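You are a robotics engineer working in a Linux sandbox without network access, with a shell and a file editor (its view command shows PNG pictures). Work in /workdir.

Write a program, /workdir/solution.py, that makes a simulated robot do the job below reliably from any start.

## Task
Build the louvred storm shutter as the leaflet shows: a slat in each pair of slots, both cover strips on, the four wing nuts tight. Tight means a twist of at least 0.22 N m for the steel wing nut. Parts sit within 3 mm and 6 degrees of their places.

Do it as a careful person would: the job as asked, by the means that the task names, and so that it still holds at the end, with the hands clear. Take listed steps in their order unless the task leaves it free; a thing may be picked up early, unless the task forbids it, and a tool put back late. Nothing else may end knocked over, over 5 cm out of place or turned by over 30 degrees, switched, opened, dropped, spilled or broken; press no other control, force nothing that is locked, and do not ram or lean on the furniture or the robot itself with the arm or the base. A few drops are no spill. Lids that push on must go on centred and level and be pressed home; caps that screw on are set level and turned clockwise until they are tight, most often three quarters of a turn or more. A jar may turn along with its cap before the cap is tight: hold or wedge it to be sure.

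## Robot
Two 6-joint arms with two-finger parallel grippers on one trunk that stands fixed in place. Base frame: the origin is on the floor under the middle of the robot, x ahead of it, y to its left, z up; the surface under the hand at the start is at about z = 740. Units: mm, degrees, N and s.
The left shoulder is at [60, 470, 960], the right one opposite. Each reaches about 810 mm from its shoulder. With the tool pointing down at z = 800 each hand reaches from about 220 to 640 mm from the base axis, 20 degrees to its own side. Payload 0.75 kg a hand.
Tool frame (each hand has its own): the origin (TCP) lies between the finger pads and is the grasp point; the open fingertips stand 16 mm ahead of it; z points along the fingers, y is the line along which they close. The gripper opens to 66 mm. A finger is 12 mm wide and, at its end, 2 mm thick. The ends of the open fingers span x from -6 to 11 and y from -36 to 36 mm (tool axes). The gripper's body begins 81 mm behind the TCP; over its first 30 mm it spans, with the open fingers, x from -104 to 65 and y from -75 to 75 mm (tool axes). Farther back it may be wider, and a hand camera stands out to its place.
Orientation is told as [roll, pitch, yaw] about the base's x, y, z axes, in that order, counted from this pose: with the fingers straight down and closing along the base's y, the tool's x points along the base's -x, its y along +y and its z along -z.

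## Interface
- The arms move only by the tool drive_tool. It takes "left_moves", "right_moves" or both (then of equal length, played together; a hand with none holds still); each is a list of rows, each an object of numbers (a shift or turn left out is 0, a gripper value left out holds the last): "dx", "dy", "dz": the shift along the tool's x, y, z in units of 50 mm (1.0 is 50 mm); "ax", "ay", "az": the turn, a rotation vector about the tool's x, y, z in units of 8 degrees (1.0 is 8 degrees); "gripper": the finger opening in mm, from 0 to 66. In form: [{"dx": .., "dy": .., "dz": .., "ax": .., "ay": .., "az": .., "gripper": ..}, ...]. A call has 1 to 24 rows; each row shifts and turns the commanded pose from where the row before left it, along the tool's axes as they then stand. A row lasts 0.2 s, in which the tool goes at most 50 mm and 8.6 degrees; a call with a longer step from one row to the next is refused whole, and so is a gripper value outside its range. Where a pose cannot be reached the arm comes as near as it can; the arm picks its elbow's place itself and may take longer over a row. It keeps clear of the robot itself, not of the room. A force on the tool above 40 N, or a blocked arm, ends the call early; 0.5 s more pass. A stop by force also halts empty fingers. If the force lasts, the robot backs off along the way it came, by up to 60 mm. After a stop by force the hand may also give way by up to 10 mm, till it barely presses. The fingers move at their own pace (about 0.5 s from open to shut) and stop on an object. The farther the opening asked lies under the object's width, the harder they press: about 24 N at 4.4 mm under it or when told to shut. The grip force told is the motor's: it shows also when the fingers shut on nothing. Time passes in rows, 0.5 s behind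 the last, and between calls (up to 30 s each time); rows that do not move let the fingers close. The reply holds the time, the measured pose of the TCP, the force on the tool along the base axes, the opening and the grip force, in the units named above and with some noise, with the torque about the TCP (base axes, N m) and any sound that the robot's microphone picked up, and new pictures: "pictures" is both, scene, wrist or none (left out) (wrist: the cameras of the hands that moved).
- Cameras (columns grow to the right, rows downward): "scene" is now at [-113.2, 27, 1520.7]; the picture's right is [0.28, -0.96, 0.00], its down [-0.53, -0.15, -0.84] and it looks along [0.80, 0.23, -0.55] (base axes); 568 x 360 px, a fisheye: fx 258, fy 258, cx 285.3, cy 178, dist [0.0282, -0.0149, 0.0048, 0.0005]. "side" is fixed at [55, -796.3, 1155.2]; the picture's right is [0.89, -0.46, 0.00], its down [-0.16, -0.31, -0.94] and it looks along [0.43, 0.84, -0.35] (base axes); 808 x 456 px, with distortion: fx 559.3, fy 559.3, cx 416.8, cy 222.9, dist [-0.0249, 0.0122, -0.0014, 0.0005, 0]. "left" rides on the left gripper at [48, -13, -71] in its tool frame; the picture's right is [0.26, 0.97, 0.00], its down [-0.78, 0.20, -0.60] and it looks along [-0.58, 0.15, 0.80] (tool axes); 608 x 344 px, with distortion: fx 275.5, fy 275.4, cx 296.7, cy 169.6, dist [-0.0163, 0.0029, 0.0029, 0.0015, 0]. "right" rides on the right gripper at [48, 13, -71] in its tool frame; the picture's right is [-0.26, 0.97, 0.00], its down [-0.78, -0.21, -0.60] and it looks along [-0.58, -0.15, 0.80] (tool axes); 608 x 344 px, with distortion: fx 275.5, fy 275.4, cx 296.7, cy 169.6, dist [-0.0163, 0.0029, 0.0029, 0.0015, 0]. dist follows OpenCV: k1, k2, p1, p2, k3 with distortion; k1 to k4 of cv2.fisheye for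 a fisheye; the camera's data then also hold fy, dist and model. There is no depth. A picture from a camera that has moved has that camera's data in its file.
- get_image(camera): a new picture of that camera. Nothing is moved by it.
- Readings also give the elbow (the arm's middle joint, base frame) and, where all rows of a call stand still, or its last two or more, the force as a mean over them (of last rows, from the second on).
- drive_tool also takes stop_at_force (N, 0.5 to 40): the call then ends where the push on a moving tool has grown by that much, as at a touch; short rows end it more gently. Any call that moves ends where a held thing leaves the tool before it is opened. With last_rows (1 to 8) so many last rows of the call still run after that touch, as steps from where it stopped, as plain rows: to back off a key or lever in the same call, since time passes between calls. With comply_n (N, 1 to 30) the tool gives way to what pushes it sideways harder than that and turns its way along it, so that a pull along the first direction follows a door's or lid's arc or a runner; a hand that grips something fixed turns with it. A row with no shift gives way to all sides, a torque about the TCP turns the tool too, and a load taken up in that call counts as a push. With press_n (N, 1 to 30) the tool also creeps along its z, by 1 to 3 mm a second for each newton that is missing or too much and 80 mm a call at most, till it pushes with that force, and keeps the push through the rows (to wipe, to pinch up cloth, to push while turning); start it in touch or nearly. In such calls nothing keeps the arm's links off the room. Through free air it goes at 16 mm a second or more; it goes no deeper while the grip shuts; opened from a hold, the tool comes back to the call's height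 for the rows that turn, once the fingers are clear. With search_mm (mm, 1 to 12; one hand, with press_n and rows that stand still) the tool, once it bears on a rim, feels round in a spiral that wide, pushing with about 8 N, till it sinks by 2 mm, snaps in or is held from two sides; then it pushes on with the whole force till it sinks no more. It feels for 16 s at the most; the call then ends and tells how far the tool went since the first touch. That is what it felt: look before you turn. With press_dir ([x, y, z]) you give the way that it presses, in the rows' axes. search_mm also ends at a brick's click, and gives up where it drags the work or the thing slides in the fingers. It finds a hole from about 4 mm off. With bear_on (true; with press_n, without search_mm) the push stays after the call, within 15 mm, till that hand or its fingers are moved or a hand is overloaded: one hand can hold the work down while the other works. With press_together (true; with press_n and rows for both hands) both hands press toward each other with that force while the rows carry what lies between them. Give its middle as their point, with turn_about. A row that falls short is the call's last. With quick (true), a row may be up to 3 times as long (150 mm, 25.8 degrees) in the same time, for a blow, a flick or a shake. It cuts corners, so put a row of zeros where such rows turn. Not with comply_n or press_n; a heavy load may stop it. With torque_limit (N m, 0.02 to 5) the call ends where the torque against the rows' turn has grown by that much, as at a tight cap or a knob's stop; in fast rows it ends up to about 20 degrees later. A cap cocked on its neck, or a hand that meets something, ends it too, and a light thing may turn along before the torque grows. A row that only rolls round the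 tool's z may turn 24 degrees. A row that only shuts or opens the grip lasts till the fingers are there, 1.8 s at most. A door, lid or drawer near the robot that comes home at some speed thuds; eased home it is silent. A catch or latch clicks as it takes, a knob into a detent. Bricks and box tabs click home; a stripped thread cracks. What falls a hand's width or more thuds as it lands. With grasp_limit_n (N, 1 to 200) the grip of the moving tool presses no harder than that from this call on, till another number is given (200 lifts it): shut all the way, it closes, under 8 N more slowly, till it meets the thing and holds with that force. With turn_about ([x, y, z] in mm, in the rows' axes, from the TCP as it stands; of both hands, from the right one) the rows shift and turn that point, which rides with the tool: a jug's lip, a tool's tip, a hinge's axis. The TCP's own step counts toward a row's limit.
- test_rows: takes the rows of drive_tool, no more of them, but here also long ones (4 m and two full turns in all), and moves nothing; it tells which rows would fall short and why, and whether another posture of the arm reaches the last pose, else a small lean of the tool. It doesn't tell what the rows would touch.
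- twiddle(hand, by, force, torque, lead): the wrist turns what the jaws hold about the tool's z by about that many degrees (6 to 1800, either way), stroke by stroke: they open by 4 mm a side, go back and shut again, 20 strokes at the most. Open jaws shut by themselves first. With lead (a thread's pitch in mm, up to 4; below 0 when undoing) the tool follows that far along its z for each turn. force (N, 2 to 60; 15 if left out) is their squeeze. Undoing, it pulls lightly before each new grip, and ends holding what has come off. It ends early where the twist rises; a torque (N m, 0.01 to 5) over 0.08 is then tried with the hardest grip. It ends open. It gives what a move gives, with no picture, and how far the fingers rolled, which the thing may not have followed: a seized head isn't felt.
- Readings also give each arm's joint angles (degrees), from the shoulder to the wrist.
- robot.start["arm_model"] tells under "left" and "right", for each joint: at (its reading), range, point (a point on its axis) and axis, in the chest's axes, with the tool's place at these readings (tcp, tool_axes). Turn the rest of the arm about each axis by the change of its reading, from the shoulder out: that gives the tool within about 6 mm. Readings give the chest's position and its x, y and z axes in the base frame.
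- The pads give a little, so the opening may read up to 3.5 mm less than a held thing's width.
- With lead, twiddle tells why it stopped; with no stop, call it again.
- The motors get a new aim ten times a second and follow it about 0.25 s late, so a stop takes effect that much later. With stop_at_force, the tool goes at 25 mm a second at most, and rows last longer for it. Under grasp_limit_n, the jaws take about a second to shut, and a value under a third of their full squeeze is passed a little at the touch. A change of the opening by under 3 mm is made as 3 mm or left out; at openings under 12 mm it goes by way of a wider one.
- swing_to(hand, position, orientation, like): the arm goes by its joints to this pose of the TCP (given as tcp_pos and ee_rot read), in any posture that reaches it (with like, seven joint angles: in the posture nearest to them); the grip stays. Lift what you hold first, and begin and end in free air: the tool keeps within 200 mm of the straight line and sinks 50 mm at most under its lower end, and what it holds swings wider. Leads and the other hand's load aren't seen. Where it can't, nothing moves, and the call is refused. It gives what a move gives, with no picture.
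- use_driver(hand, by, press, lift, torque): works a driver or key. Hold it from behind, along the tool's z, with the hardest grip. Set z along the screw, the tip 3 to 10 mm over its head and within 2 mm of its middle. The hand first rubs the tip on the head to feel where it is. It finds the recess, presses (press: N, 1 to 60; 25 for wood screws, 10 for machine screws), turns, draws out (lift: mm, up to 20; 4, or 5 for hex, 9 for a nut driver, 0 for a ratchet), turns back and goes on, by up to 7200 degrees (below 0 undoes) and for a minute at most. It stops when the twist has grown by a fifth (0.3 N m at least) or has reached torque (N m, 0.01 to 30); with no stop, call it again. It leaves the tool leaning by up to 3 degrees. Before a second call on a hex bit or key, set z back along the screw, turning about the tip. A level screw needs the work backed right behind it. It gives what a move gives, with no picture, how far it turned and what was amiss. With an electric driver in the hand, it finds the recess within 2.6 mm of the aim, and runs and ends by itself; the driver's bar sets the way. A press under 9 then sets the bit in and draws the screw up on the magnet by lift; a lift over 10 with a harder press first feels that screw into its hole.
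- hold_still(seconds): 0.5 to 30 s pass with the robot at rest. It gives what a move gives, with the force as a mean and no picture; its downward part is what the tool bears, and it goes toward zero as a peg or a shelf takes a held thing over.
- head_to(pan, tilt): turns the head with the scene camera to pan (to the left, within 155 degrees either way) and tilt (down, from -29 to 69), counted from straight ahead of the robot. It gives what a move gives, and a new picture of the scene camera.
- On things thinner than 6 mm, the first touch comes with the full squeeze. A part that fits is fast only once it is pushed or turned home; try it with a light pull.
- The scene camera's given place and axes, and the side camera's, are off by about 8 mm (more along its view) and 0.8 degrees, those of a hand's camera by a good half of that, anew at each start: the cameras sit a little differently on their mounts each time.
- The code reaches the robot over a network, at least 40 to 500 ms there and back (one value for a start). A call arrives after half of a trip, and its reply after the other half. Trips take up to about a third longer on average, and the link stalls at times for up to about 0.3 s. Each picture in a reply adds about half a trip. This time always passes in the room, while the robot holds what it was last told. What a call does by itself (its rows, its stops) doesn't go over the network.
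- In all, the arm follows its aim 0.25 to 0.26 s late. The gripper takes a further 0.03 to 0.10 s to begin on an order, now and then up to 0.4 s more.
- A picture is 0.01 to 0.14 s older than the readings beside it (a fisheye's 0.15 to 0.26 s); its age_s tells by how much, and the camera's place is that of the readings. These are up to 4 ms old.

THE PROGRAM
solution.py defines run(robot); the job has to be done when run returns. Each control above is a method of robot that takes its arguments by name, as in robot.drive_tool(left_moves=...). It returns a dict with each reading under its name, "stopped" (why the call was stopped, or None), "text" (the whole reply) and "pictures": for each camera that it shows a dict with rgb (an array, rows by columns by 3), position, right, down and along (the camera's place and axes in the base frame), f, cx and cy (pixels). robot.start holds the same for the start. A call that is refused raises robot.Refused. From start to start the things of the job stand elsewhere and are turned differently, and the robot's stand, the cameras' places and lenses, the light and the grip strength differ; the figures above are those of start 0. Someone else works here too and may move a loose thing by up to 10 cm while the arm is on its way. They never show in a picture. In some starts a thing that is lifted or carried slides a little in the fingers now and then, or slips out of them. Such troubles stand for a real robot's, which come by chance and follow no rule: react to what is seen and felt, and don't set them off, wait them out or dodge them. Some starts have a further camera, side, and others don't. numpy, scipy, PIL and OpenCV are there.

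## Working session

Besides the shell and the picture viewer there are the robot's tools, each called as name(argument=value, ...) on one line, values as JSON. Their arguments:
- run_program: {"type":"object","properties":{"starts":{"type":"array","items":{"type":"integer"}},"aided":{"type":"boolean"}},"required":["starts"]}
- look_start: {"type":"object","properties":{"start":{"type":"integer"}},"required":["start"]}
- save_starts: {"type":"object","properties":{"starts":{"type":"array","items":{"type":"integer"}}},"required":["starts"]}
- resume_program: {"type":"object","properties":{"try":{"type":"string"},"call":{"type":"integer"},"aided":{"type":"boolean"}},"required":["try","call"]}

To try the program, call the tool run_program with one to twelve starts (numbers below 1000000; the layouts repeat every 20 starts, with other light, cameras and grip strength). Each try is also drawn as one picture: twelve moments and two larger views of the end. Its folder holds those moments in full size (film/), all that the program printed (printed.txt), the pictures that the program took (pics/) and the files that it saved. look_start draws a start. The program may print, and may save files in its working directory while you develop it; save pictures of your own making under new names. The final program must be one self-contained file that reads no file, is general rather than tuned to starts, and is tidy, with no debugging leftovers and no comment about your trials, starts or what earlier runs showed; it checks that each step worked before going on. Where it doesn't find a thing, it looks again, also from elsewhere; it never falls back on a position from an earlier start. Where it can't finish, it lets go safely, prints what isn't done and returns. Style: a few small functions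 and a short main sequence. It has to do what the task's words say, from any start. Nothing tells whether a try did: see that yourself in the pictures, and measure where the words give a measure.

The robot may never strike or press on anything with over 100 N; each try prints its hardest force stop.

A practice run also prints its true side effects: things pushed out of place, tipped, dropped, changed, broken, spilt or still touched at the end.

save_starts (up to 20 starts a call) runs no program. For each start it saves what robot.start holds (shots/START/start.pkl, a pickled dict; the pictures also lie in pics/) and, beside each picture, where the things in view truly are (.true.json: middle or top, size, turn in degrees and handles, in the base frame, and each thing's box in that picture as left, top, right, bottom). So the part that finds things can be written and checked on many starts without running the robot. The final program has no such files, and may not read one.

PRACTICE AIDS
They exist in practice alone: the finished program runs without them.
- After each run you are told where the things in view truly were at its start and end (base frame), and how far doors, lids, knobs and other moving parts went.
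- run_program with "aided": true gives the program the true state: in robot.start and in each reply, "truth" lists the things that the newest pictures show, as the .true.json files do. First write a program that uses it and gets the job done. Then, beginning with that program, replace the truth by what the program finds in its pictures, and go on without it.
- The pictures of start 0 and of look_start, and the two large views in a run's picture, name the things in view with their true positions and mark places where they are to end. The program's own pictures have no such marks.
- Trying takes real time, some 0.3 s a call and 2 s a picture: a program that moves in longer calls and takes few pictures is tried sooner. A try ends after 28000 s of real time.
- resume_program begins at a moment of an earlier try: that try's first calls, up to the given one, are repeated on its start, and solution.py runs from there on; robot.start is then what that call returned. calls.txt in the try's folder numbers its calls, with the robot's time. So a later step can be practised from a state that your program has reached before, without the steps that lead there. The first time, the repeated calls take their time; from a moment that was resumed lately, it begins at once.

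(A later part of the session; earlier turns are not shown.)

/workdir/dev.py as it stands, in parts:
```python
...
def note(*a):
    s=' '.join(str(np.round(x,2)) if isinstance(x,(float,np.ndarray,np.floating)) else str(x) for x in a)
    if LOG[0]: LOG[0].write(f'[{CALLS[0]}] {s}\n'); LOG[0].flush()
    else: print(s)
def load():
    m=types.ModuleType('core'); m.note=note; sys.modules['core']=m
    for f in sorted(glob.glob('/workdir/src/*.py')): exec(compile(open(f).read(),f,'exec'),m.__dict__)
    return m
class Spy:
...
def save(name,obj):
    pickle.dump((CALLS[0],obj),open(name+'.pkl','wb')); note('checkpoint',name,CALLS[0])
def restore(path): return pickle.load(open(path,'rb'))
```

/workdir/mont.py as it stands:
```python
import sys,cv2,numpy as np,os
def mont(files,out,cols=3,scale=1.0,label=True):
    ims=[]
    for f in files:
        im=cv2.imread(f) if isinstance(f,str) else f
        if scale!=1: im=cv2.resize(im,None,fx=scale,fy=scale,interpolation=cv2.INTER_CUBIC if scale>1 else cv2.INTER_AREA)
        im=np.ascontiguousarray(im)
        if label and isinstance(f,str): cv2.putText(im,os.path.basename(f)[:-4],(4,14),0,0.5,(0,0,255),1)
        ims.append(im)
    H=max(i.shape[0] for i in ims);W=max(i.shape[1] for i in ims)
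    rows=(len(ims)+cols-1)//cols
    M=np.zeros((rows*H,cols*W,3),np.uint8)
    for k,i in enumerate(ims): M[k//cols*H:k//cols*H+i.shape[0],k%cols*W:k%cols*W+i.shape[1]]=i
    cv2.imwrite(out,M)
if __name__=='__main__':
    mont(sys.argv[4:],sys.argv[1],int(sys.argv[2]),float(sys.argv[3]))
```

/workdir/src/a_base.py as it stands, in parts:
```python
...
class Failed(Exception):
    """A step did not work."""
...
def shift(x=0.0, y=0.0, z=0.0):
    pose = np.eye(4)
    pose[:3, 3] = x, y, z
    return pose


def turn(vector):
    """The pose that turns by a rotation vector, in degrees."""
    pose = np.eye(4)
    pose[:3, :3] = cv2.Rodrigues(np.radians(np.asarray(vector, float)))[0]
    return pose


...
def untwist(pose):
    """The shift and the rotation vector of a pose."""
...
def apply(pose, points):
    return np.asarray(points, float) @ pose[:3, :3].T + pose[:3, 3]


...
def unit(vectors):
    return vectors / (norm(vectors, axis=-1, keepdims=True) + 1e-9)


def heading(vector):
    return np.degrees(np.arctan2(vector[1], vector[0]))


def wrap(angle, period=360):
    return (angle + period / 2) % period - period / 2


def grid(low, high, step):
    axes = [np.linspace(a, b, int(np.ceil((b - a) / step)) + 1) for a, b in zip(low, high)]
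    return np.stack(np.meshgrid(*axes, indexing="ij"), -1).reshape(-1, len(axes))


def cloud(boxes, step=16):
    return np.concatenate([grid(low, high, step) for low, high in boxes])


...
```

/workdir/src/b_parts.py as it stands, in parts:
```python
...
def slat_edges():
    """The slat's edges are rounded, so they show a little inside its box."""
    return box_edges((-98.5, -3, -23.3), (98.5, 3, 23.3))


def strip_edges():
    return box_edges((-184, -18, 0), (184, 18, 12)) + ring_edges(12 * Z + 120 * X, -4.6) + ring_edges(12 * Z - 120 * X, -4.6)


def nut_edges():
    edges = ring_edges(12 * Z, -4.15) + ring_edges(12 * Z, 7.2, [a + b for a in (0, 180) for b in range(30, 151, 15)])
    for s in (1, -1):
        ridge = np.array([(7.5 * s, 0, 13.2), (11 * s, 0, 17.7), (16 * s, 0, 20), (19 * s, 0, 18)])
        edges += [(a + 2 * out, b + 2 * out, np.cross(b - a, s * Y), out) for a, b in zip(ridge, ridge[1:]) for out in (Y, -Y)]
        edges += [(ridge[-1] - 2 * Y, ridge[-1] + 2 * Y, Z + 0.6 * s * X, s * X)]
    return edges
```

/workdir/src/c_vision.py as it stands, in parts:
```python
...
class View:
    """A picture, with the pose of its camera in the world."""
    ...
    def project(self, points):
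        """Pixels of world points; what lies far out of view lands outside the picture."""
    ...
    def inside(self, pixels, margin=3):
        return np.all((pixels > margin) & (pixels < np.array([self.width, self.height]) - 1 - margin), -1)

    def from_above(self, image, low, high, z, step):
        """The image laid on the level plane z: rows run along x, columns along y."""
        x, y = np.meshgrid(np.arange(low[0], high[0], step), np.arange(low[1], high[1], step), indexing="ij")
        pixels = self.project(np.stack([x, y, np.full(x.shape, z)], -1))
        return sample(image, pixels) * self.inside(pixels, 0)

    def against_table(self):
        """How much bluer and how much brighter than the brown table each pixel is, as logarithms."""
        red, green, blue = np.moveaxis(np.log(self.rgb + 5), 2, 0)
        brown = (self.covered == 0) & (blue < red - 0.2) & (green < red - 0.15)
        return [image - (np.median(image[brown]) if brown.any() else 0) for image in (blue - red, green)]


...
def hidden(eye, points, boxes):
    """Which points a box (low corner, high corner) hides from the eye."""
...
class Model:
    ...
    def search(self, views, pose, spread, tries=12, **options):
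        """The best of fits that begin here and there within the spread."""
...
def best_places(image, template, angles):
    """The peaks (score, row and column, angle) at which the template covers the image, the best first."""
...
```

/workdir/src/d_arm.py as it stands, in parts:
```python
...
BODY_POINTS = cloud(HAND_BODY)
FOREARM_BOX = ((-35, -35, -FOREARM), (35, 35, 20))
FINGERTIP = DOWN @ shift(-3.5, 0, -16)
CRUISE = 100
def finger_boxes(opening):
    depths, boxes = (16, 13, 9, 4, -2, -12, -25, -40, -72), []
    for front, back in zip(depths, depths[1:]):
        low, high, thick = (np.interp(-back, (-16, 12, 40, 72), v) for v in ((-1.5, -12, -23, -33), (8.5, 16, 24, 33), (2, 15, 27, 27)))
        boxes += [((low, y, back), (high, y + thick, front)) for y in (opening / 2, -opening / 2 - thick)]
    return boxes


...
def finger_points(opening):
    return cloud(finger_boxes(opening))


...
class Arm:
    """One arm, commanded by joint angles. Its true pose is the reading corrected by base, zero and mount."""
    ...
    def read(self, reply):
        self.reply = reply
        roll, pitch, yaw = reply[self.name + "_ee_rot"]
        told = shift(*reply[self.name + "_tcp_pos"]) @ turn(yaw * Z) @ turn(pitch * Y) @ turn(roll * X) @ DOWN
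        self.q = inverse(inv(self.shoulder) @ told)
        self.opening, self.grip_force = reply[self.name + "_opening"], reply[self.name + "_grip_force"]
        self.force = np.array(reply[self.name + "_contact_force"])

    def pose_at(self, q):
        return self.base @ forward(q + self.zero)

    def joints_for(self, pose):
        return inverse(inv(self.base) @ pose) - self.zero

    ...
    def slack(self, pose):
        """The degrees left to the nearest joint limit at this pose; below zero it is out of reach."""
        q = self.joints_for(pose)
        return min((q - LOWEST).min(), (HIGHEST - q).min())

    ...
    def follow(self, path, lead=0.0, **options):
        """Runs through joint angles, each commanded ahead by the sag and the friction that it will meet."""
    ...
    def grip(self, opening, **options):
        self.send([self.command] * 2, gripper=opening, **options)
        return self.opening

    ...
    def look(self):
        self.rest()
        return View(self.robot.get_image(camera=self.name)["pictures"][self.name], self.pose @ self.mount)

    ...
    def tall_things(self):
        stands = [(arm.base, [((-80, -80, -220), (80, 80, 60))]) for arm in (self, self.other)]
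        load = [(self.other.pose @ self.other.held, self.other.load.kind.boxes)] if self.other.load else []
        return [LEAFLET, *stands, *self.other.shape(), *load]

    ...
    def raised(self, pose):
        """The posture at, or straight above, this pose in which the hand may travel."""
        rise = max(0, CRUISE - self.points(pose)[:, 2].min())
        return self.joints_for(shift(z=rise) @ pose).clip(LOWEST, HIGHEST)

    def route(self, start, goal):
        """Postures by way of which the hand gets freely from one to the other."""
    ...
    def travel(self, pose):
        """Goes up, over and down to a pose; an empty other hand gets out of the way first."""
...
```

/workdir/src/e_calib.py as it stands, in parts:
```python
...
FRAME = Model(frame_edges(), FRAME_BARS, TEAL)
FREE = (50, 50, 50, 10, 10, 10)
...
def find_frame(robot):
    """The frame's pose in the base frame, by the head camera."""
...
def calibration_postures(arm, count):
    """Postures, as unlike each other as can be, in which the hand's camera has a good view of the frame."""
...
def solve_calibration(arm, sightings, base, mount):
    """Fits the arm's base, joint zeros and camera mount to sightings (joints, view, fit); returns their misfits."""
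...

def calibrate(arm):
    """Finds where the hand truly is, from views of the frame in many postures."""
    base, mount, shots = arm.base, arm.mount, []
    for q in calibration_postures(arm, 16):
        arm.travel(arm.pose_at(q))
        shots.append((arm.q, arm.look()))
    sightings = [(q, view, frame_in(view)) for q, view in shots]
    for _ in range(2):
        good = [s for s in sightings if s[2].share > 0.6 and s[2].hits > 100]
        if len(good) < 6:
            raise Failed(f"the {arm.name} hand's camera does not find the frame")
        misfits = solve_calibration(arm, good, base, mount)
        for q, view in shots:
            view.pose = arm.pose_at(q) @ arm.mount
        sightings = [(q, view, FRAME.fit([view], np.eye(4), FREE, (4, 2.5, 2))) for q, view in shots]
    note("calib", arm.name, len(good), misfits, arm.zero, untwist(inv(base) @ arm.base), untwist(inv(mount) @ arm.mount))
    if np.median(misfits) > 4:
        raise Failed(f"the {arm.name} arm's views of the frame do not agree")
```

View /workdir/v/a.png

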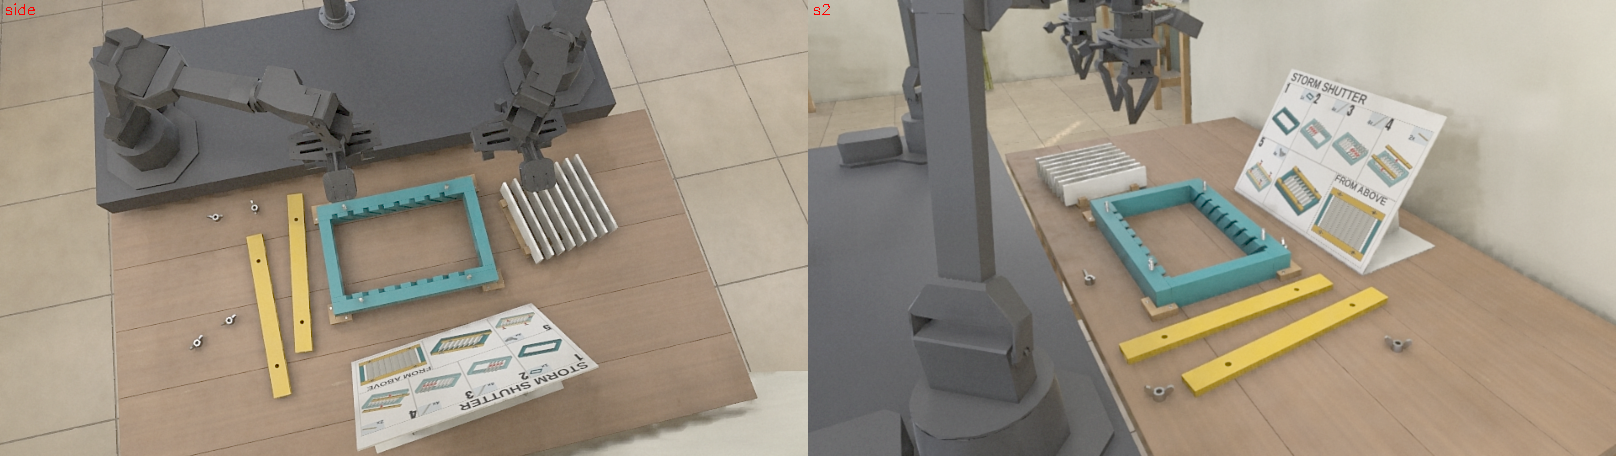

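```bash
cd /workdir; export OMP_NUM_THREADS=1 OPENBLAS_NUM_THREADS=1; python - <<'EOF'
s=open('src/d_arm.py').read()
s=s.replace('''        stands = [(arm.base, [((-80, -80, -220), (80, 80, 60))]) for arm in (self, self.other)]
''','')
s=s.replace('[LEAFLET, *stands, *self.other.shape(), *load]','[LEAFLET, (self.base, STAND), (self.other.base, STAND), *self.other.shape(), *load]')
s=s.replace('''FINGERTIP = ''','''STAND = [((-300, -480, -220), (132, 480, -122)), ((-80, -80, -122), (80, 80, 60))]
FINGERTIP = ''')
open('src/d_arm.py','w').write(s)
EOF
cat > src/f_bench.py <<'EOF'


# ---------------------------------------------------------------- the kinds of part, and the ways to hold them


class Grip:
    """The tool's pose on a part, which it reaches along the part's z, and the width that the fingers meet."""

    def __init__(self, pose, width, spare, cost):
        self.pose, self.width, self.opening, self.cost = pose, width, width + spare, cost


class Kind(Model):
    """A kind of part; each of its rests is a pose in which it may lie, with the height at which it shows."""

    def __init__(self, name, edges, boxes, colour, step, grips, rests):
        super().__init__(edges, boxes, colour, step)
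        self.name, self.rests, self.cloud = name, rests, cloud(boxes)
        roomy = [grip for grip in grips if gap(apply(grip.pose, BODY_POINTS), [(np.eye(4), boxes)]) > 6]
        self.grips = sorted(roomy, key=lambda grip: grip.cost)


def leaning_grips(place, offsets, leans, width, spare, cost=0):
    """Grips whose fingertips end at the level of place, moved along its x and leaning about its y."""
    return [Grip(place @ shift(offset, 0, 5 * abs(np.sin(np.radians(lean)))) @ turn(flip * Z) @ turn(lean * Y) @ FINGERTIP, width, spare,
                 cost + abs(offset) / 25 + abs(lean) / 12 + (lean < 0))
            for offset in offsets for lean in leans for flip in (0, 180)]


def both_ways(*values):
    return [0, *values, *(-value for value in values)]


SLAT = Kind("slat", slat_edges(), [((-99, -3.5, -24), (99, 3.5, 24))], WHITE, 3,
            leaning_grips(shift(z=7), both_ways(20, 40, 60, 75), both_ways(10, 20, 30, 38), 7, 10), [(shift(z=32), 56)])
STRIP = Kind("cover strip", strip_edges(), [((-184, -18, 0), (184, 18, 12))], YELLOW, 4,
             leaning_grips(shift(z=2.5), both_ways(25, 50, 75), both_ways(12, 24, 33, 41), 36, 12), [(shift(), 12)])
NUT = Kind("wing nut", nut_edges(), [((-5, -5, 0), (5, 5, 12)), ((12, -2, 10), (19, 2, 18)), ((-19, -2, 10), (-12, 2, 18))], STEEL, 2,
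           [grip for skew in both_ways(12) for grip in leaning_grips(turn(skew * Z) @ shift(z=2), [0], both_ways(*range(7, 43, 7)), 17, 12, abs(skew) / 6)]
           + leaning_grips(turn(90 * Z) @ shift(z=7), [0], both_ways(14, 28, 42), 38, 12, 5), [(shift(), 13)])


class Part:
    def __init__(self, kind, pose):
        self.kind, self.pose = kind, pose


# ---------------------------------------------------------------- the bench


def stencil(kind, rest, step):
    """A part seen from above, with a border that counts against it."""
    corners = [apply(rest, box)[:, :2] for box in kind.boxes]
    cells = grid(*np.outer((-1, 1), (np.abs(corners).max((0, 1)) // step + 5) * step), step)
    shape = np.any([((cells >= box.min(0)) & (cells <= box.max(0))).all(1) for box in corners], 0)
    shape = shape.reshape(len(set(cells[:, 0])), -1).astype(np.float32)
    border = cv2.dilate(shape, np.ones((9, 9))) - cv2.dilate(shape, np.ones((3, 3)))
    return shape - border * shape.sum() / border.sum()


def colour_of(kind, view):
    """How much each pixel looks like this kind of part."""
    blue, bright = view.against_table()
    grey = (blue > 0.22) & (blue < 1.1)
    looks = {SLAT: grey * np.exp(bright).clip(0, 2.2) / 2, STRIP: blue < -0.45, NUT: grey & (bright > -0.4)}[kind]
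    return (looks * (view.covered == 0)).astype(np.float32)


class Bench:
    """The arms, the frame, the loose parts and those that are built in."""

    def __init__(self, robot):
        self.arms = self.left, self.right = Arm(robot, "left"), Arm(robot, "right")
        self.left.other, self.right.other = self.right, self.left
        self.frame, self.loose, self.built = np.eye(4), [], []

    def things(self, but=None):
        """All that is known to lie on the table."""
        parts = [(part.pose, part.kind.boxes) for part in self.loose if part is not but]
        return parts + [(self.frame @ part.pose, part.kind.boxes) for part in self.built if part is not but] + [(self.frame, FRAME_BARS)]

    def suits(self, arm, pose, opening, but=None):
        """Whether the arm reaches this pose and the hand has room there; the fingertips need less of it."""
        if arm.slack(pose) < 1.5:
            return False
        studs = [((x - 9, y - 9, 0), (x + 9, y + 9, STUD_TOP)) for x, y in STUDS]
        things = self.things(but) + [LEAFLET, (arm.base, STAND)]
        body, fingers = apply(pose, BODY_POINTS), apply(pose, finger_points(round(opening)))
        return (body[:, 2].min() > 10 and fingers[:, 2].min() > 0.5
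                and gap(body, things + [(self.frame, studs)]) > 8 and gap(fingers, things) > 1)

    def viewpoint(self, arm, model, pose, way, distance, screens=(), seed=0):
        """A pose of the tool from which its camera, coming about from this way, sees as much of a part as can be."""
        random, lens = np.random.default_rng(seed), View(arm.robot.start["pictures"][arm.name], None)
        ends = apply(pose, model.points[model.crosswise])
        ends, found = ends[::len(ends) // 40 + 1], []
        for _ in range(900):
            out = unit(unit(np.array(way, float)) + random.normal(0, 0.35, 3))
            far = distance * random.uniform(1, 1.5)
            lens.pose = (shift(*(ends.mean(0) + far * out)) @ turn(heading(out) * Z) @ turn(np.degrees(np.arccos(out[2])) * Y) @ DOWN
                         @ turn(random.uniform(-180, 180) * Z) @ turn((random.uniform(-22, 5), 0, 0)))
            tool = lens.pose @ inv(arm.mount)
            if arm.slack(tool) > 4:
                seen = lens.inside(lens.project(ends), 25)
                for at, boxes in [(tool, finger_boxes(60)), *screens]:
                    seen &= ~hidden(apply(inv(at), lens.pose[:3, 3]), apply(inv(at), ends), boxes)
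                effort = abs(arm.joints_for(tool) - arm.q).max() / 1500 + far / distance / 5 + norm(out - unit(np.array(way, float))) / 5
                found.append((seen.mean() - effort, tool))
        things = arm.tall_things() if arm.other.load else [LEAFLET, (arm.base, STAND)]
        for _, tool in sorted(found, key=lambda item: -item[0]):
            points = arm.points(tool)
            if points[:, 2].min() > 30 and gap(points, things + self.things()) > 30:
                return tool
        raise Failed(f"the {arm.name} hand finds no place to look from")

    def view(self, arm, model, pose, way, distance, **options):
        if arm.opening < 60:
            arm.grip(66)
        arm.travel(self.viewpoint(arm, model, pose, way, distance, **options))
        return arm.look()

    def nearer_arm(self, pose):
        return min(self.arms, key=lambda arm: norm(arm.base[:2, 3] - pose[:2, 3]))

    def sweep(self):
        """Pictures of the whole table."""
        views = []
        for arm in self.arms:
            for out, pitch, headings in ((290, 25, range(-85, 36, 30)), (470, 12, range(24, -73, -24))):
                for angle in headings:
                    place = shift(*arm.base[:2, 3], 250) @ turn(angle * arm.side * Z) @ shift(out)
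                    arm.travel(place @ turn(pitch * Y) @ DOWN)
                    views.append(arm.look())
        return views

    def detect(self, views, kind):
        """The parts of this kind that the pictures show."""
        low, high, step = np.array([self.left.base[0, 3] + 100, -800]), (450, 700), 2
        colours, parts = [colour_of(kind, view) for view in views], []
        for rest, height in kind.rests:
            total = sum(view.from_above(colour, low, high, height, step) for view, colour in zip(views, colours))
            count = sum(view.from_above(np.float32(view.covered == 0), low, high, height, step) for view in views)
            template = stencil(kind, rest, step)
            peaks = best_places(total / np.maximum(count, 0.5), template, range(0, 180, 15 if kind is NUT else 2))
            for score, cell, yaw in [peak for peak in peaks[:16] if peak[0] > 0.15]:
                pose = shift(*(low + step * cell)) @ turn(yaw * Z) @ rest
                near = sorted(views, key=lambda view: -view.inside(view.project(pose[:3, 3])) / norm(view.pose[:3, 3] - pose[:3, 3]))[:5]
                fit = kind.fit(near, pose, (5, 5, 0, 0, 0, 8), (5, 3, 2.5, 2), self.things(), about=inv(rest))
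                note("peak", kind.name, score, untwist(fit.pose), fit.hits, fit.share)
                if fit.share > 0.5 and all(norm(fit.pose[:3, 3] - part.pose[:3, 3]) > 15 for part in parts):
                    parts.append(Part(kind, fit.pose))
        return parts

    def survey(self):
        views, self.loose = self.sweep(), []
        self.loose = [part for kind in (SLAT, STRIP, NUT) for part in self.detect(views, kind)]
EOF
cat > src/z_main.py <<'EOF'


def prepare(bench, robot):
    """Finds the frame, and then where the hands truly are."""
    for arm in bench.arms:
        arm.follow([arm.rest_posture], gripper=66)
    world = inv(find_frame(robot))
    for arm in bench.arms:
        arm.base = world @ arm.shoulder
    for arm in bench.arms:
        calibrate(arm)
EOF
cat > solution.py <<'EOF'
import sys,pickle; sys.path.insert(0,'/workdir')
import dev; from dev import note
c=dev.load(); from core import *
def run(robot):
    robot=dev.Spy(robot,0); b=Bench(robot)
    prepare(b,robot)
    dev.save('calib',b)
    views=b.sweep()
    dev.save('swept',b); pickle.dump([(v.lens,v.pose) for v in views],open('views.pkl','wb'))
EOF
cat > t16.py <<'EOF'
import time; t=time.time()
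import dev,pickle; c=dev.load(); from core import *
print(time.time()-t,[len(k.grips) for k in (SLAT,STRIP,NUT)],len(BODY_POINTS),len(finger_points(20)))
class R: start=pickle.load(open('shots/4/start.pkl','rb'))
b=Bench(R)
for a in b.arms: a.base=shift(-390,-50,-740)@a.shoulder; a.q=a.rest_posture
for arm in b.arms:
    for out, pitch, headings in ((290, 25, range(-85, 36, 30)), (470, 12, range(24, -73, -24))):
        for angle in headings:
            T = shift(*arm.base[:2, 3], 250) @ turn(angle * arm.side * Z) @ shift(out)@ turn(pitch * Y) @ DOWN
            t=time.time(); r=arm.route(arm.q,arm.raised(T)); arm.q=r[-1]
            if arm.side>0: print(arm.joints_for(T),arm.slack(T),(T@arm.mount)[:3,2],len(r),time.time()-t)
    arm.q=arm.rest_posture
t=time.time(); T=b.viewpoint(b.left,SLAT,shift(0,300,32),Z,170); print(time.time()-t,b.left.joints_for(T),(T@b.left.mount)[:3,3])
print(stencil(NUT,shift(),2).round(1)[3:-3])
EOF
python t16.py
```

```text
0.3720390796661377 [158, 116, 92] 562 308
[-85.     5.1  100.87   0.    99.03  -0.  ] 21.967786600579615 [ 0.17 -0.17 -0.97] 1 0.040569305419921875
[-55.     5.1  100.87   0.    99.03   0.  ] 21.96778660057963 [ 0.23 -0.06 -0.97] 1 0.012571096420288086
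[-25.     5.1  100.87  -0.    99.03  -0.  ] 21.96778660057963 [ 0.23  0.06 -0.97] 1 0.010782480239868164
[  5.     5.1  100.87  -0.    99.03  -0.  ] 21.967786600579615 [ 0.17  0.17 -0.97] 1 0.010928630828857422
[ 35.     5.1  100.87  -0.    99.03   0.  ] 21.96778660057963 [ 0.06  0.23 -0.97] 1 0.012345552444458008
[ 24.    32.53  56.63   0.   102.84   0.  ] 18.15901809517223 [ 0.3   0.3  -0.91] 1 0.01699376106262207
[  0.    32.53  56.63   0.   102.84   0.  ] 18.15901809517223 [ 0.4   0.15 -0.91] 1 0.010250329971313477
[-24.    32.53  56.63  -0.   102.84  -0.  ] 18.15901809517223 [ 0.42 -0.02 -0.91] 1 0.010125160217285156
[-48.    32.53  56.63  -0.   102.84  -0.  ] 18.15901809517223 [ 0.38 -0.19 -0.91] 1 0.01025700569152832
[-72.    32.53  56.63   0.   102.84  -0.  ] 18.15901809517223 [ 0.27 -0.33 -0.91] 1 0.009137630462646484
0.33049941062927246 [-19.73  25.89  94.78   1.38  90.09  23.48] [-11.14 318.08 225.11]
[[ 0.   0.  -0.2 -0.2 -0.2 -0.2 -0.2 -0.2 -0.2 -0.2 -0.2 -0.2 -0.2  0.   0. ]
 [ 0.   0.  -0.2 -0.2 -0.2  0.   0.   0.   0.   0.  -0.2 -0.2 -0.2  0.   0. ]
 [ 0.   0.  -0.2 -0.2 -0.2  0.   1.   1.   1.   0.  -0.2 -0.2 -0.2  0.   0. ]
 [ 0.   0.  -0.2 -0.2 -0.2  0.   1.   1.   1.   0.  -0.2 -0.2 -0.2  0.   0. ]
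 [ 0.   0.  -0.2 -0.2 -0.2  0.   1.   1.   1.   0.  -0.2 -0.2 -0.2  0.   0. ]
 [ 0.  -0.2 -0.2 -0.2 -0.2  0.   1.   1.   1.   0.  -0.2 -0.2 -0.2 -0.2  0. ]
 [ 0.  -0.2 -0.2 -0.2 -0.2  0.   0.   0.   0.   0.  -0.2 -0.2 -0.2 -0.2  0. ]
 [ 0.  -0.2 -0.2 -0.2 -0.2 -0.2 -0.2 -0.2 -0.2 -0.2 -0.2 -0.2 -0.2 -0.2  0. ]
 [ 0.  -0.2 -0.2 -0.2  0.   0.   0.   0.   0.   0.   0.  -0.2 -0.2 -0.2  0. ]
 [ 0.  -0.2 -0.2 -0.2  0.   1.   1.   1.   1.   1.   0.  -0.2 -0.2 -0.2  0. ]
 [ 0.  -0.2 -0.2 -0.2  0.   1.   1.   1.   1.   1.   0.  -0.2 -0.2 -0.2  0. ]
 [ 0.  -0.2 -0.2 -0.2  0.   1.   1.   1.   1.   1.   0.  -0.2 -0.2 -0.2  0. ]
 [ 0.  -0.2 -0.2 -0.2  0.   1.   1.   1.   1.   1.   0.  -0.2 -0.2 -0.2  0. ]
 [ 0.  -0.2 -0.2 -0.2  0.   1.   1.   1.   1.   1.   0.  -0.2 -0.2 -0.2  0. ]
 [ 0.  -0.2 -0.2 -0.2  0.   0.   0.   0.   0.   0.   0.  -0.2 -0.2 -0.2  0. ]
 [ 0.  -0.2 -0.2 -0.2 -0.2 -0.2 -0.2 -0.2 -0.2 -0.2 -0.2 -0.2 -0.2 -0.2  0. ]
 [ 0.  -0.2 -0.2 -0.2 -0.2  0.   0.   0.   0.   0.  -0.2 -0.2 -0.2 -0.2  0. ]
 [ 0.  -0.2 -0.2 -0.2 -0.2  0.   1.   1.   1.   0.  -0.2 -0.2 -0.2 -0.2  0. ]
 [ 0.   0.  -0.2 -0.2 -0.2  0.   1.   1.   1.   0.  -0.2 -0.2 -0.2  0.   0. ]
 [ 0.   0.  -0.2 -0.2 -0.2  0.   1.   1.   1.   0.  -0.2 -0.2 -0.2  0.   0. ]
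 [ 0.   0.  -0.2 -0.2 -0.2  0.   1.   1.   1.   0.  -0.2 -0.2 -0.2  0.   0. ]
 [ 0.   0.  -0.2 -0.2 -0.2  0.   0.   0.   0.   0.  -0.2 -0.2 -0.2  0.   0. ]
 [ 0.   0.  -0.2 -0.2 -0.2 -0.2 -0.2 -0.2 -0.2 -0.2 -0.2 -0.2 -0.2  0.   0. ]]
```

```bash
cd /workdir; export OMP_NUM_THREADS=1 OPENBLAS_NUM_THREADS=1; python - <<'EOF'
s=open('src/e_calib.py').read()
a=s.index('def calibrate(arm):')
s=s[:a]+'''def calibrate(arm):
    """Finds where the hand truly is, from views of the frame in many postures."""
    base, mount, shots = arm.base, arm.mount, []
    for q in calibration_postures(arm, 16):
        arm.travel(arm.pose_at(q))
        view = arm.look()
        shots.append((arm.q, view))
    for sight in (frame_in, frame_in, lambda view: FRAME.fit([view], np.eye(4), FREE, (4, 2.5, 2))):
        sightings = [(q, view, sight(view)) for q, view in shots]
        good = [s for s in sightings if s[2].share > 0.5 and s[2].hits > 100]
        if len(good) < 3:
            raise Failed(f"the {arm.name} hand's camera does not find the frame")
        misfits = solve_calibration(arm, good, base, mount)
        for q, view in shots:
            view.pose = arm.pose_at(q) @ arm.mount
        note("calib", arm.name, len(good), np.median(misfits), misfits.max())
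    note(arm.zero, untwist(inv(base) @ arm.base), untwist(inv(mount) @ arm.mount))
    if np.median(misfits) > 4 or len(good) < 8:
        raise Failed(f"the {arm.name} arm's views of the frame do not agree")
'''
open('src/e_calib.py','w').write(s)
EOF
```

```text
(no output)
```

run_program(starts=[2,4,0,18])

```text
start 2: the program ran to its end; ended at 216 s after 169 calls; force stops 0; side effects: none; picture: runs/011_start2/film.png
truly, at the start (base frame, mm): white louvre slat middle [509.0, 407.0, 772.0], turned -101.0 degrees; white louvre slat middle [504.0, 380.0, 772.0], turned -101.0 degrees; white louvre slat middle [498.0, 354.0, 772.0], turned -101.0 degrees; white louvre slat middle [493.0, 327.0, 772.0], turned -101.0 degrees; white louvre slat middle [488.0, 301.0, 772.0], turned -101.0 degrees; white louvre slat middle [482.0, 274.0, 772.0], turned -101.0 degrees; white louvre slat middle [477.0, 248.0, 772.0], turned -101.0 degrees; white louvre slat middle [471.0, 222.0, 772.0], turned -101.0 degrees; yellow cover strip middle [535.0, -300.0, 746.0], turned 0.0 degrees; yellow cover strip middle [514.0, -362.0, 746.0], turned 2.0 degrees; steel wing nut middle [621.0, -447.0, 750.0], turned 29.0 degrees; steel wing nut middle [483.0, -260.0, 750.0], turned -178.0 degrees; steel wing nut middle [508.0, -580.0, 750.0], turned 113.0 degrees; steel wing nut middle [553.0, -462.0, 750.0], turned -67.0 degrees; wooden slat holder middle [490.0, 314.0, 751.0], turned -101.0 degrees; teal shutter frame middle [540.0, -50.0, 772.0], turned -90.0 degrees
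truly, at the end (base frame, mm): white louvre slat middle [509.0, 407.0, 772.0], turned -101.0 degrees; white louvre slat middle [504.0, 380.0, 772.0], turned -101.0 degrees; white louvre slat middle [498.0, 354.0, 772.0], turned -101.0 degrees; white louvre slat middle [493.0, 327.0, 772.0], turned -101.0 degrees; white louvre slat middle [488.0, 301.0, 772.0], turned -101.0 degrees; white louvre slat middle [482.0, 274.0, 772.0], turned -101.0 degrees; white louvre slat middle [477.0, 248.0, 772.0], turned -101.0 degrees; white louvre slat middle [471.0, 222.0, 772.0], turned -101.0 degrees; yellow cover strip middle [535.0, -300.0, 746.0], turned 0.0 degrees; yellow cover strip middle [514.0, -362.0, 746.0], turned 2.0 degrees; steel wing nut middle [621.0, -447.0, 750.0], turned 29.0 degrees; steel wing nut middle [483.0, -260.0, 750.0], turned -178.0 degrees; steel wing nut middle [508.0, -580.0, 750.0], turned 113.0 degrees; steel wing nut middle [553.0, -462.0, 750.0], turned -67.0 degrees; teal shutter frame middle [540.0, -50.0, 772.0], turned -90.0 degrees

start 4: the program ran to its end; ended at 217 s after 165 calls; force stops 0; side effects: none; picture: runs/011_start4/film.png
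truly, at the start (base frame, mm): white louvre slat middle [364.0, 506.0, 772.0], turned -80.0 degrees; white louvre slat middle [368.0, 479.0, 772.0], turned -80.0 degrees; white louvre slat middle [373.0, 452.0, 772.0], turned -80.0 degrees; white louvre slat middle [378.0, 426.0, 772.0], turned -80.0 degrees; white louvre slat middle [383.0, 399.0, 772.0], turned -80.0 degrees; white louvre slat middle [388.0, 373.0, 772.0], turned -80.0 degrees; white louvre slat middle [393.0, 346.0, 772.0], turned -80.0 degrees; white louvre slat middle [397.0, 320.0, 772.0], turned -80.0 degrees; yellow cover strip middle [393.0, -199.0, 746.0], turned -5.0 degrees; yellow cover strip middle [474.0, -282.0, 746.0], turned 3.0 degrees; steel wing nut middle [509.0, -443.0, 750.0], turned -49.0 degrees; steel wing nut middle [475.0, -368.0, 750.0], turned 113.0 degrees; steel wing nut middle [227.0, -375.0, 750.0], turned -100.0 degrees; steel wing nut middle [223.0, -282.0, 750.0], turned -170.0 degrees; teal shutter frame middle [390.0, 50.0, 772.0], turned -90.0 degrees; wooden slat holder middle [381.0, 413.0, 751.0], turned -80.0 degrees
truly, at the end (base frame, mm): white louvre slat middle [364.0, 506.0, 772.0], turned -80.0 degrees; white louvre slat middle [368.0, 479.0, 772.0], turned -80.0 degrees; white louvre slat middle [373.0, 452.0, 772.0], turned -80.0 degrees; white louvre slat middle [378.0, 426.0, 772.0], turned -80.0 degrees; white louvre slat middle [383.0, 399.0, 772.0], turned -80.0 degrees; white louvre slat middle [388.0, 373.0, 772.0], turned -80.0 degrees; white louvre slat middle [393.0, 346.0, 772.0], turned -80.0 degrees; white louvre slat middle [397.0, 320.0, 772.0], turned -80.0 degrees; yellow cover strip middle [393.0, -199.0, 746.0], turned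 -5.0 degrees; yellow cover strip middle [474.0, -282.0, 746.0], turned 3.0 degrees; steel wing nut middle [509.0, -443.0, 750.0], turned -49.0 degrees; steel wing nut middle [475.0, -368.0, 750.0], turned 113.0 degrees; steel wing nut middle [227.0, -375.0, 750.0], turned -100.0 degrees; steel wing nut middle [223.0, -282.0, 750.0], turned -170.0 degrees; teal shutter frame middle [390.0, 50.0, 772.0], turned -90.0 degrees; wooden slat holder middle [381.0, 413.0, 751.0], turned -80.0 degrees

start 0: the program ran to its end; ended at 255 s after 171 calls; force stops 0; side effects: none; picture: runs/011_start0/film.png
truly, at the start (base frame, mm): white louvre slat middle [446.0, 522.0, 772.0], turned -60.0 degrees; white louvre slat middle [460.0, 499.0, 772.0], turned -60.0 degrees; white louvre slat middle [473.0, 475.0, 772.0], turned -60.0 degrees; white louvre slat middle [487.0, 452.0, 772.0], turned -60.0 degrees; white louvre slat middle [500.0, 428.0, 772.0], turned -60.0 degrees; white louvre slat middle [513.0, 405.0, 772.0], turned -60.0 degrees; white louvre slat middle [527.0, 381.0, 772.0], turned -60.0 degrees; white louvre slat middle [540.0, 358.0, 772.0], turned -60.0 degrees; yellow cover strip middle [480.0, -153.0, 746.0], turned -4.0 degrees; yellow cover strip middle [485.0, -220.0, 746.0], turned 0.0 degrees; steel wing nut middle [555.0, -291.0, 750.0], turned -10.0 degrees; steel wing nut middle [505.0, -411.0, 750.0], turned 129.0 degrees; steel wing nut middle [320.0, -339.0, 750.0], turned 15.0 degrees; steel wing nut middle [314.0, -274.0, 750.0], turned 142.0 degrees; teal shutter frame middle [490.0, 100.0, 772.0], turned -90.0 degrees; wooden slat holder middle [493.0, 440.0, 751.0], turned -60.0 degrees
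truly, at the end (base frame, mm): white louvre slat middle [446.0, 522.0, 772.0], turned -60.0 degrees; white louvre slat middle [460.0, 499.0, 772.0], turned -60.0 degrees; white louvre slat middle [473.0, 475.0, 772.0], turned -60.0 degrees; white louvre slat middle [487.0, 452.0, 772.0], turned -60.0 degrees; white louvre slat middle [500.0, 428.0, 772.0], turned -60.0 degrees; white louvre slat middle [513.0, 405.0, 772.0], turned -60.0 degrees; white louvre slat middle [527.0, 381.0, 772.0], turned -60.0 degrees; white louvre slat middle [540.0, 358.0, 772.0], turned -60.0 degrees; yellow cover strip middle [480.0, -153.0, 746.0], turned -4.0 degrees; yellow cover strip middle [485.0, -220.0, 746.0], turned 0.0 degrees; steel wing nut middle [555.0, -291.0, 750.0], turned -10.0 degrees; steel wing nut middle [505.0, -411.0, 750.0], turned 129.0 degrees; steel wing nut middle [320.0, -339.0, 750.0], turned 15.0 degrees; steel wing nut middle [314.0, -274.0, 750.0], turned 142.0 degrees; teal shutter frame middle [490.0, 100.0, 772.0], turned -90.0 degrees; wooden slat holder middle [493.0, 440.0, 751.0], turned -60.0 degrees

start 18: the program ran to its end; ended at 221 s after 163 calls; force stops 0; side effects: none; picture: runs/011_start18/film.png
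truly, at the start (base frame, mm): white louvre slat middle [329.0, 371.0, 772.0], turned -95.0 degrees; white louvre slat middle [327.0, 344.0, 772.0], turned -95.0 degrees; white louvre slat middle [325.0, 317.0, 772.0], turned -95.0 degrees; white louvre slat middle [322.0, 290.0, 772.0], turned -95.0 degrees; white louvre slat middle [320.0, 263.0, 772.0], turned -95.0 degrees; white louvre slat middle [318.0, 237.0, 772.0], turned -95.0 degrees; white louvre slat middle [316.0, 210.0, 772.0], turned -95.0 degrees; white louvre slat middle [313.0, 183.0, 772.0], turned -95.0 degrees; yellow cover strip middle [366.0, -285.0, 746.0], turned 0.0 degrees; yellow cover strip middle [409.0, -518.0, 746.0], turned 0.0 degrees; steel wing nut middle [381.0, -342.0, 750.0], turned 112.0 degrees; steel wing nut middle [648.0, -335.0, 750.0], turned 103.0 degrees; steel wing nut middle [296.0, -445.0, 750.0], turned 162.0 degrees; steel wing nut middle [637.0, -254.0, 750.0], turned -164.0 degrees; teal shutter frame middle [390.0, -50.0, 772.0], turned -90.0 degrees; wooden slat holder middle [321.0, 277.0, 751.0], turned -95.0 degrees
truly, at the end (base frame, mm): white louvre slat middle [329.0, 371.0, 772.0], turned -95.0 degrees; white louvre slat middle [327.0, 344.0, 772.0], turned -95.0 degrees; white louvre slat middle [325.0, 317.0, 772.0], turned -95.0 degrees; white louvre slat middle [322.0, 290.0, 772.0], turned -95.0 degrees; white louvre slat middle [320.0, 263.0, 772.0], turned -95.0 degrees; white louvre slat middle [318.0, 237.0, 772.0], turned -95.0 degrees; white louvre slat middle [316.0, 210.0, 772.0], turned -95.0 degrees; white louvre slat middle [313.0, 183.0, 772.0], turned -95.0 degrees; yellow cover strip middle [366.0, -285.0, 746.0], turned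 0.0 degrees; yellow cover strip middle [409.0, -518.0, 746.0], turned 0.0 degrees; steel wing nut middle [381.0, -342.0, 750.0], turned 112.0 degrees; steel wing nut middle [648.0, -335.0, 750.0], turned 103.0 degrees; steel wing nut middle [296.0, -445.0, 750.0], turned 162.0 degrees; steel wing nut middle [637.0, -254.0, 750.0], turned -164.0 degrees; teal shutter frame middle [390.0, -50.0, 772.0], turned -90.0 degrees; wooden slat holder middle [321.0, 277.0, 751.0], turned -95.0 degrees
```

```bash
cd /workdir; for d in runs/01[1-4]*; do echo $d; cat $d/log.txt; done; uptime
```

```text
runs/011_start0
[57] calib left 16 1.37 2.78
[57] calib left 16 1.36 2.77
[57] calib left 16 1.33 2.74
[57] [-0.79  0.09 -0.1   3.09 -0.11  1.69] [13.39  9.17 -0.99  0.16 -0.11 -0.35] [-1.36 -0.96  1.46  0.02  0.29  0.3 ]
[108] calib right 16 1.22 3.98
[108] calib right 16 1.24 3.98
[108] calib right 16 1.14 3.87
[108] [-0.53 -0.15  0.42  1.64 -0.04  2.34] [11.71 10.4   1.04  0.03 -0.06 -0.23] [-1.68 -2.67 -6.49  0.26  0.21  0.26]
[108] checkpoint calib 108
[171] checkpoint swept 171
runs/011_start18
[51] calib left 16 1.47 23.37
[51] calib left 16 1.43 3.07
[51] calib left 16 1.41 2.96
[51] [ 0.41 -0.2   0.19  0.79  2.03  1.15] [-8.58  1.2  -0.09 -0.19  0.21  0.18] [-1.83  1.55 -2.42  0.01  0.02  0.08]
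[100] calib right 12 1.55 34.4
[100] calib right 16 1.93 19.66
[100] calib right 16 1.59 4.88
[100] [ 1.85 -0.06  0.05 -5.92 -1.41 -3.02] [-7.43  6.15 -0.85 -0.39 -0.18  0.75] [ 0.41 -1.12  0.84  0.31  0.19  0.05]
[100] checkpoint calib 100
[163] checkpoint swept 163
runs/011_start2
[53] calib left 16 1.54 25.74
[53] calib left 16 1.35 2.71
[53] calib left 16 1.35 2.63
[53] [ 0.66  0.09 -0.1  -2.02  0.34  3.46] [-8.01 10.83 -0.68 -0.15 -0.05  0.29] [-0.53  4.68  3.05 -0.36  0.38  0.39]
[106] calib right 15 1.48 59.55
[106] calib right 16 1.35 3.09
[106] calib right 16 1.23 2.75
[106] [ 0.4   0.01 -0.04 -0.96 -1.52 -1.74] [-9.47 10.16 -0.02 -0.12 -0.01  0.18] [-1.58 -3.79  5.87 -0.2  -0.34 -0.27]
[106] checkpoint calib 106
[169] checkpoint swept 169
runs/011_start4
[52] calib left 16 1.75 5.93
[52] calib left 16 1.75 2.71
[52] calib left 16 1.6 2.7
[52] [ 0.14 -0.08  0.37 -2.24  1.13 -0.39] [24.36 -4.68  0.14 -0.27 -0.06  0.06] [ 0.92  4.75  2.38 -0.18 -0.02 -0.04]
[102] calib right 15 1.42 2.61
[102] calib right 16 1.45 2.48
[102] calib right 16 1.43 2.28
[102] [-0.93  0.01 -0.53  3.11  0.23  0.77] [  9.08 -11.15  -1.71   0.25   0.09  -0.4 ] [-0.34 -0.49  1.51 -0.7  -0.07 -0.02]
[102] checkpoint calib 102
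[165] checkpoint swept 165
 02:28:40 up  1:00,  0 users,  load average: 0.09, 0.08, 0.08
```

```bash
cd /workdir; export OMP_NUM_THREADS=1 OPENBLAS_NUM_THREADS=1; cat > truth.py <<'EOF'
import json,glob,numpy as np
def truth(start):
    th={}
    for f in glob.glob(f'/workdir/shots/{start%20}/pics/*.true.json'):
        for t in json.load(open(f))['things']: th[(t['name'],tuple(t['centre']))]=t
    F=[t for t in th.values() if 'frame' in t['name']][0]['centre']
    return [(t['name'],np.array(t['centre'])-[F[0],F[1],740],t['yaw']+(90 if 'louvre' in t['name'] else 0)) for t in th.values()]
EOF
cat > t17.py <<'EOF'
import time,sys,glob,re
import dev,pickle; c=dev.load(); from core import *
from truth import truth
from mont import mont
verbose='-v' in sys.argv
peaks=[]
c.note=lambda *a: peaks.append(a)
ims=[]
for d in [a for a in sys.argv[1:] if a[0]!='-']:
    st=int(re.search(r'start(\d+)',d).group(1)); n,b=dev.restore(d+'/swept.pkl'); views=[View(*v) for v in pickle.load(open(d+'/views.pkl','rb'))]
    T=truth(st); out=[]
    for k in(SLAT,STRIP,NUT):
        t=time.time(); peaks.clear(); ps=b.detect(views,k); tt=[x for x in T if k.name.split()[-1] in x[0] and 'holder' not in x[0]]
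        errs=[min((norm(x[1][:2]-p.pose[:2,3]),abs(wrap(heading(p.pose[:3,0])-x[2],180))) for x in tt) for p in ps]
        good=[p for p in peaks if min(norm(x[1][:2]-p[3][:2]) for x in tt)<4]; bad=[p for p in peaks if min(norm(x[1][:2]-p[3][:2]) for x in tt)>=4]
        out.append(f"{k.name[-4:]} {len(ps)}/{len(tt)} err {np.max(errs,0).round(1) if errs else ''} good>={min([p[2] for p in good],default=0):.2f}/{min([p[5] for p in good],default=0):.2f} bad<={max([p[2] for p in bad],default=0):.2f}/{max([p[5] for p in bad],default=0):.2f} {time.time()-t:.0f}s")
        if verbose:
            for p in peaks: dev.note(*p)
    print(st,' | '.join(out))
    if '-m' in sys.argv:
        low, high, step = np.array([b.left.base[0, 3] + 100, -800]), (450, 700), 2
        ch=[]
        for k,h in((NUT,13),(SLAT,56),(STRIP,12)):
            total = sum(v.from_above(colour_of(k,v), low, high, h, step) for v in views); count = sum(v.from_above(np.float32(v.covered == 0), low, high, h, step) for v in views)
            ch.append(np.where(count>.5,total/np.maximum(count,.5),.3))
        ims.append((np.stack(ch,-1).clip(0,1)*255).astype(np.uint8)[::-1,::-1])
if ims: mont(ims,'v/a.png',2)
EOF
python t17.py -m runs/011_start*
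```

```text
Traceback (most recent call last):
  File "/workdir/t17.py", line 13, in <module>
    t=time.time(); peaks.clear(); ps=b.detect(views,k); tt=[x for x in T if k.name.split()[-1] in x[0] and 'holder' not in x[0]]
                                     ~~~~~~~~^^^^^^^^^
  File "/workdir/src/f_bench.py", line 147, in detect
    near = sorted(views, key=lambda view: -view.inside(view.project(pose[:3, 3])) / norm(view.pose[:3, 3] - pose[:3, 3]))[:5]
           ~~~~~~^^^^^^^^^^^^^^^^^^^^^^^^^^^^^^^^^^^^^^^^^^^^^^^^^^^^^^^^^^^^^^^^^^^^^^^^^^^^^^^^^^^^^^^^^^^^^^^^^^^^^^^^
  File "/workdir/src/f_bench.py", line 147, in <lambda>
    near = sorted(views, key=lambda view: -view.inside(view.project(pose[:3, 3])) / norm(view.pose[:3, 3] - pose[:3, 3]))[:5]
                                          ^^^^^^^^^^^^^^^^^^^^^^^^^^^^^^^^^^^^^^^
TypeError: The numpy boolean negative, the `-` operator, is not supported, use the `~` operator or the logical_not function instead.
```

View /workdir/v/a.png

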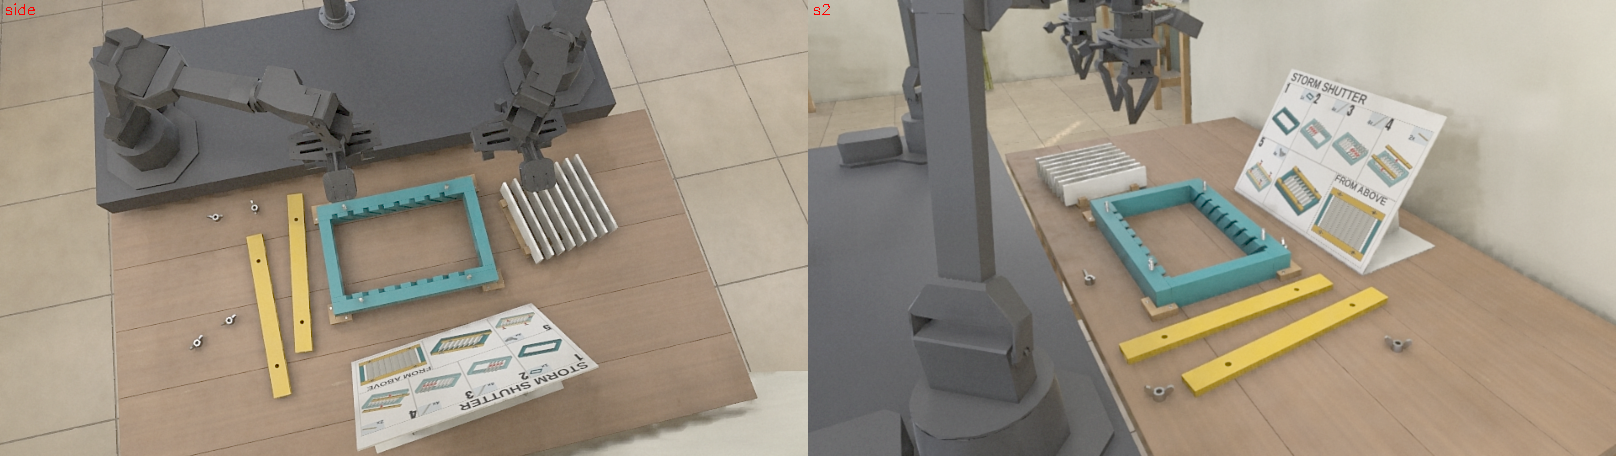

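```bash
cd /workdir; export OMP_NUM_THREADS=1 OPENBLAS_NUM_THREADS=1; python - <<'EOF'
s=open('src/f_bench.py').read()
s=s.replace("near = sorted(views, key=lambda view: -view.inside(view.project(pose[:3, 3])) / norm(view.pose[:3, 3] - pose[:3, 3]))[:5]",
"near = sorted(views, key=lambda view: (not view.shows(pose[:3, 3]), norm(view.pose[:3, 3] - pose[:3, 3])))[:5]")
open('src/f_bench.py','w').write(s)
s=open('src/c_vision.py').read()
s=s.replace('''    def from_above(''','''    def shows(self, point):
        pixel = self.project(point)
        return self.inside(pixel) and not self.covered[int(pixel[1]), int(pixel[0])]

    def from_above(''')
open('src/c_vision.py','w').write(s)
EOF
python t17.py -m runs/011_start*
```

```text
0 slat 0/8 err  good>=0.71/0.00 bad<=0.49/0.00 2s | trip 2/2 err [0.3 0. ] good>=0.77/0.83 bad<=0.20/0.12 2s |  nut 1/4 err [0.7 0.2] good>=0.58/0.85 bad<=0.77/0.35 1s
18 slat 0/8 err  good>=0.59/0.00 bad<=0.51/0.00 2s | trip 2/2 err [0.9 0.5] good>=0.77/0.90 bad<=0.00/0.00 1s |  nut 2/4 err [1.  0.2] good>=0.52/0.76 bad<=0.59/0.31 1s
2 slat 0/8 err  good>=0.51/0.00 bad<=0.78/0.00 2s | trip 2/2 err [0.7 0.3] good>=0.76/0.84 bad<=0.16/0.15 2s |  nut 1/4 err [0.8 0. ] good>=0.58/0.82 bad<=0.68/0.43 1s
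4 slat 0/8 err  good>=0.67/0.00 bad<=0.46/0.00 2s | trip 2/2 err [0.4 0.4] good>=0.76/0.92 bad<=0.17/0.14 2s |  nut 3/4 err [0.5 0.4] good>=0.53/0.92 bad<=0.65/0.36 1s
```

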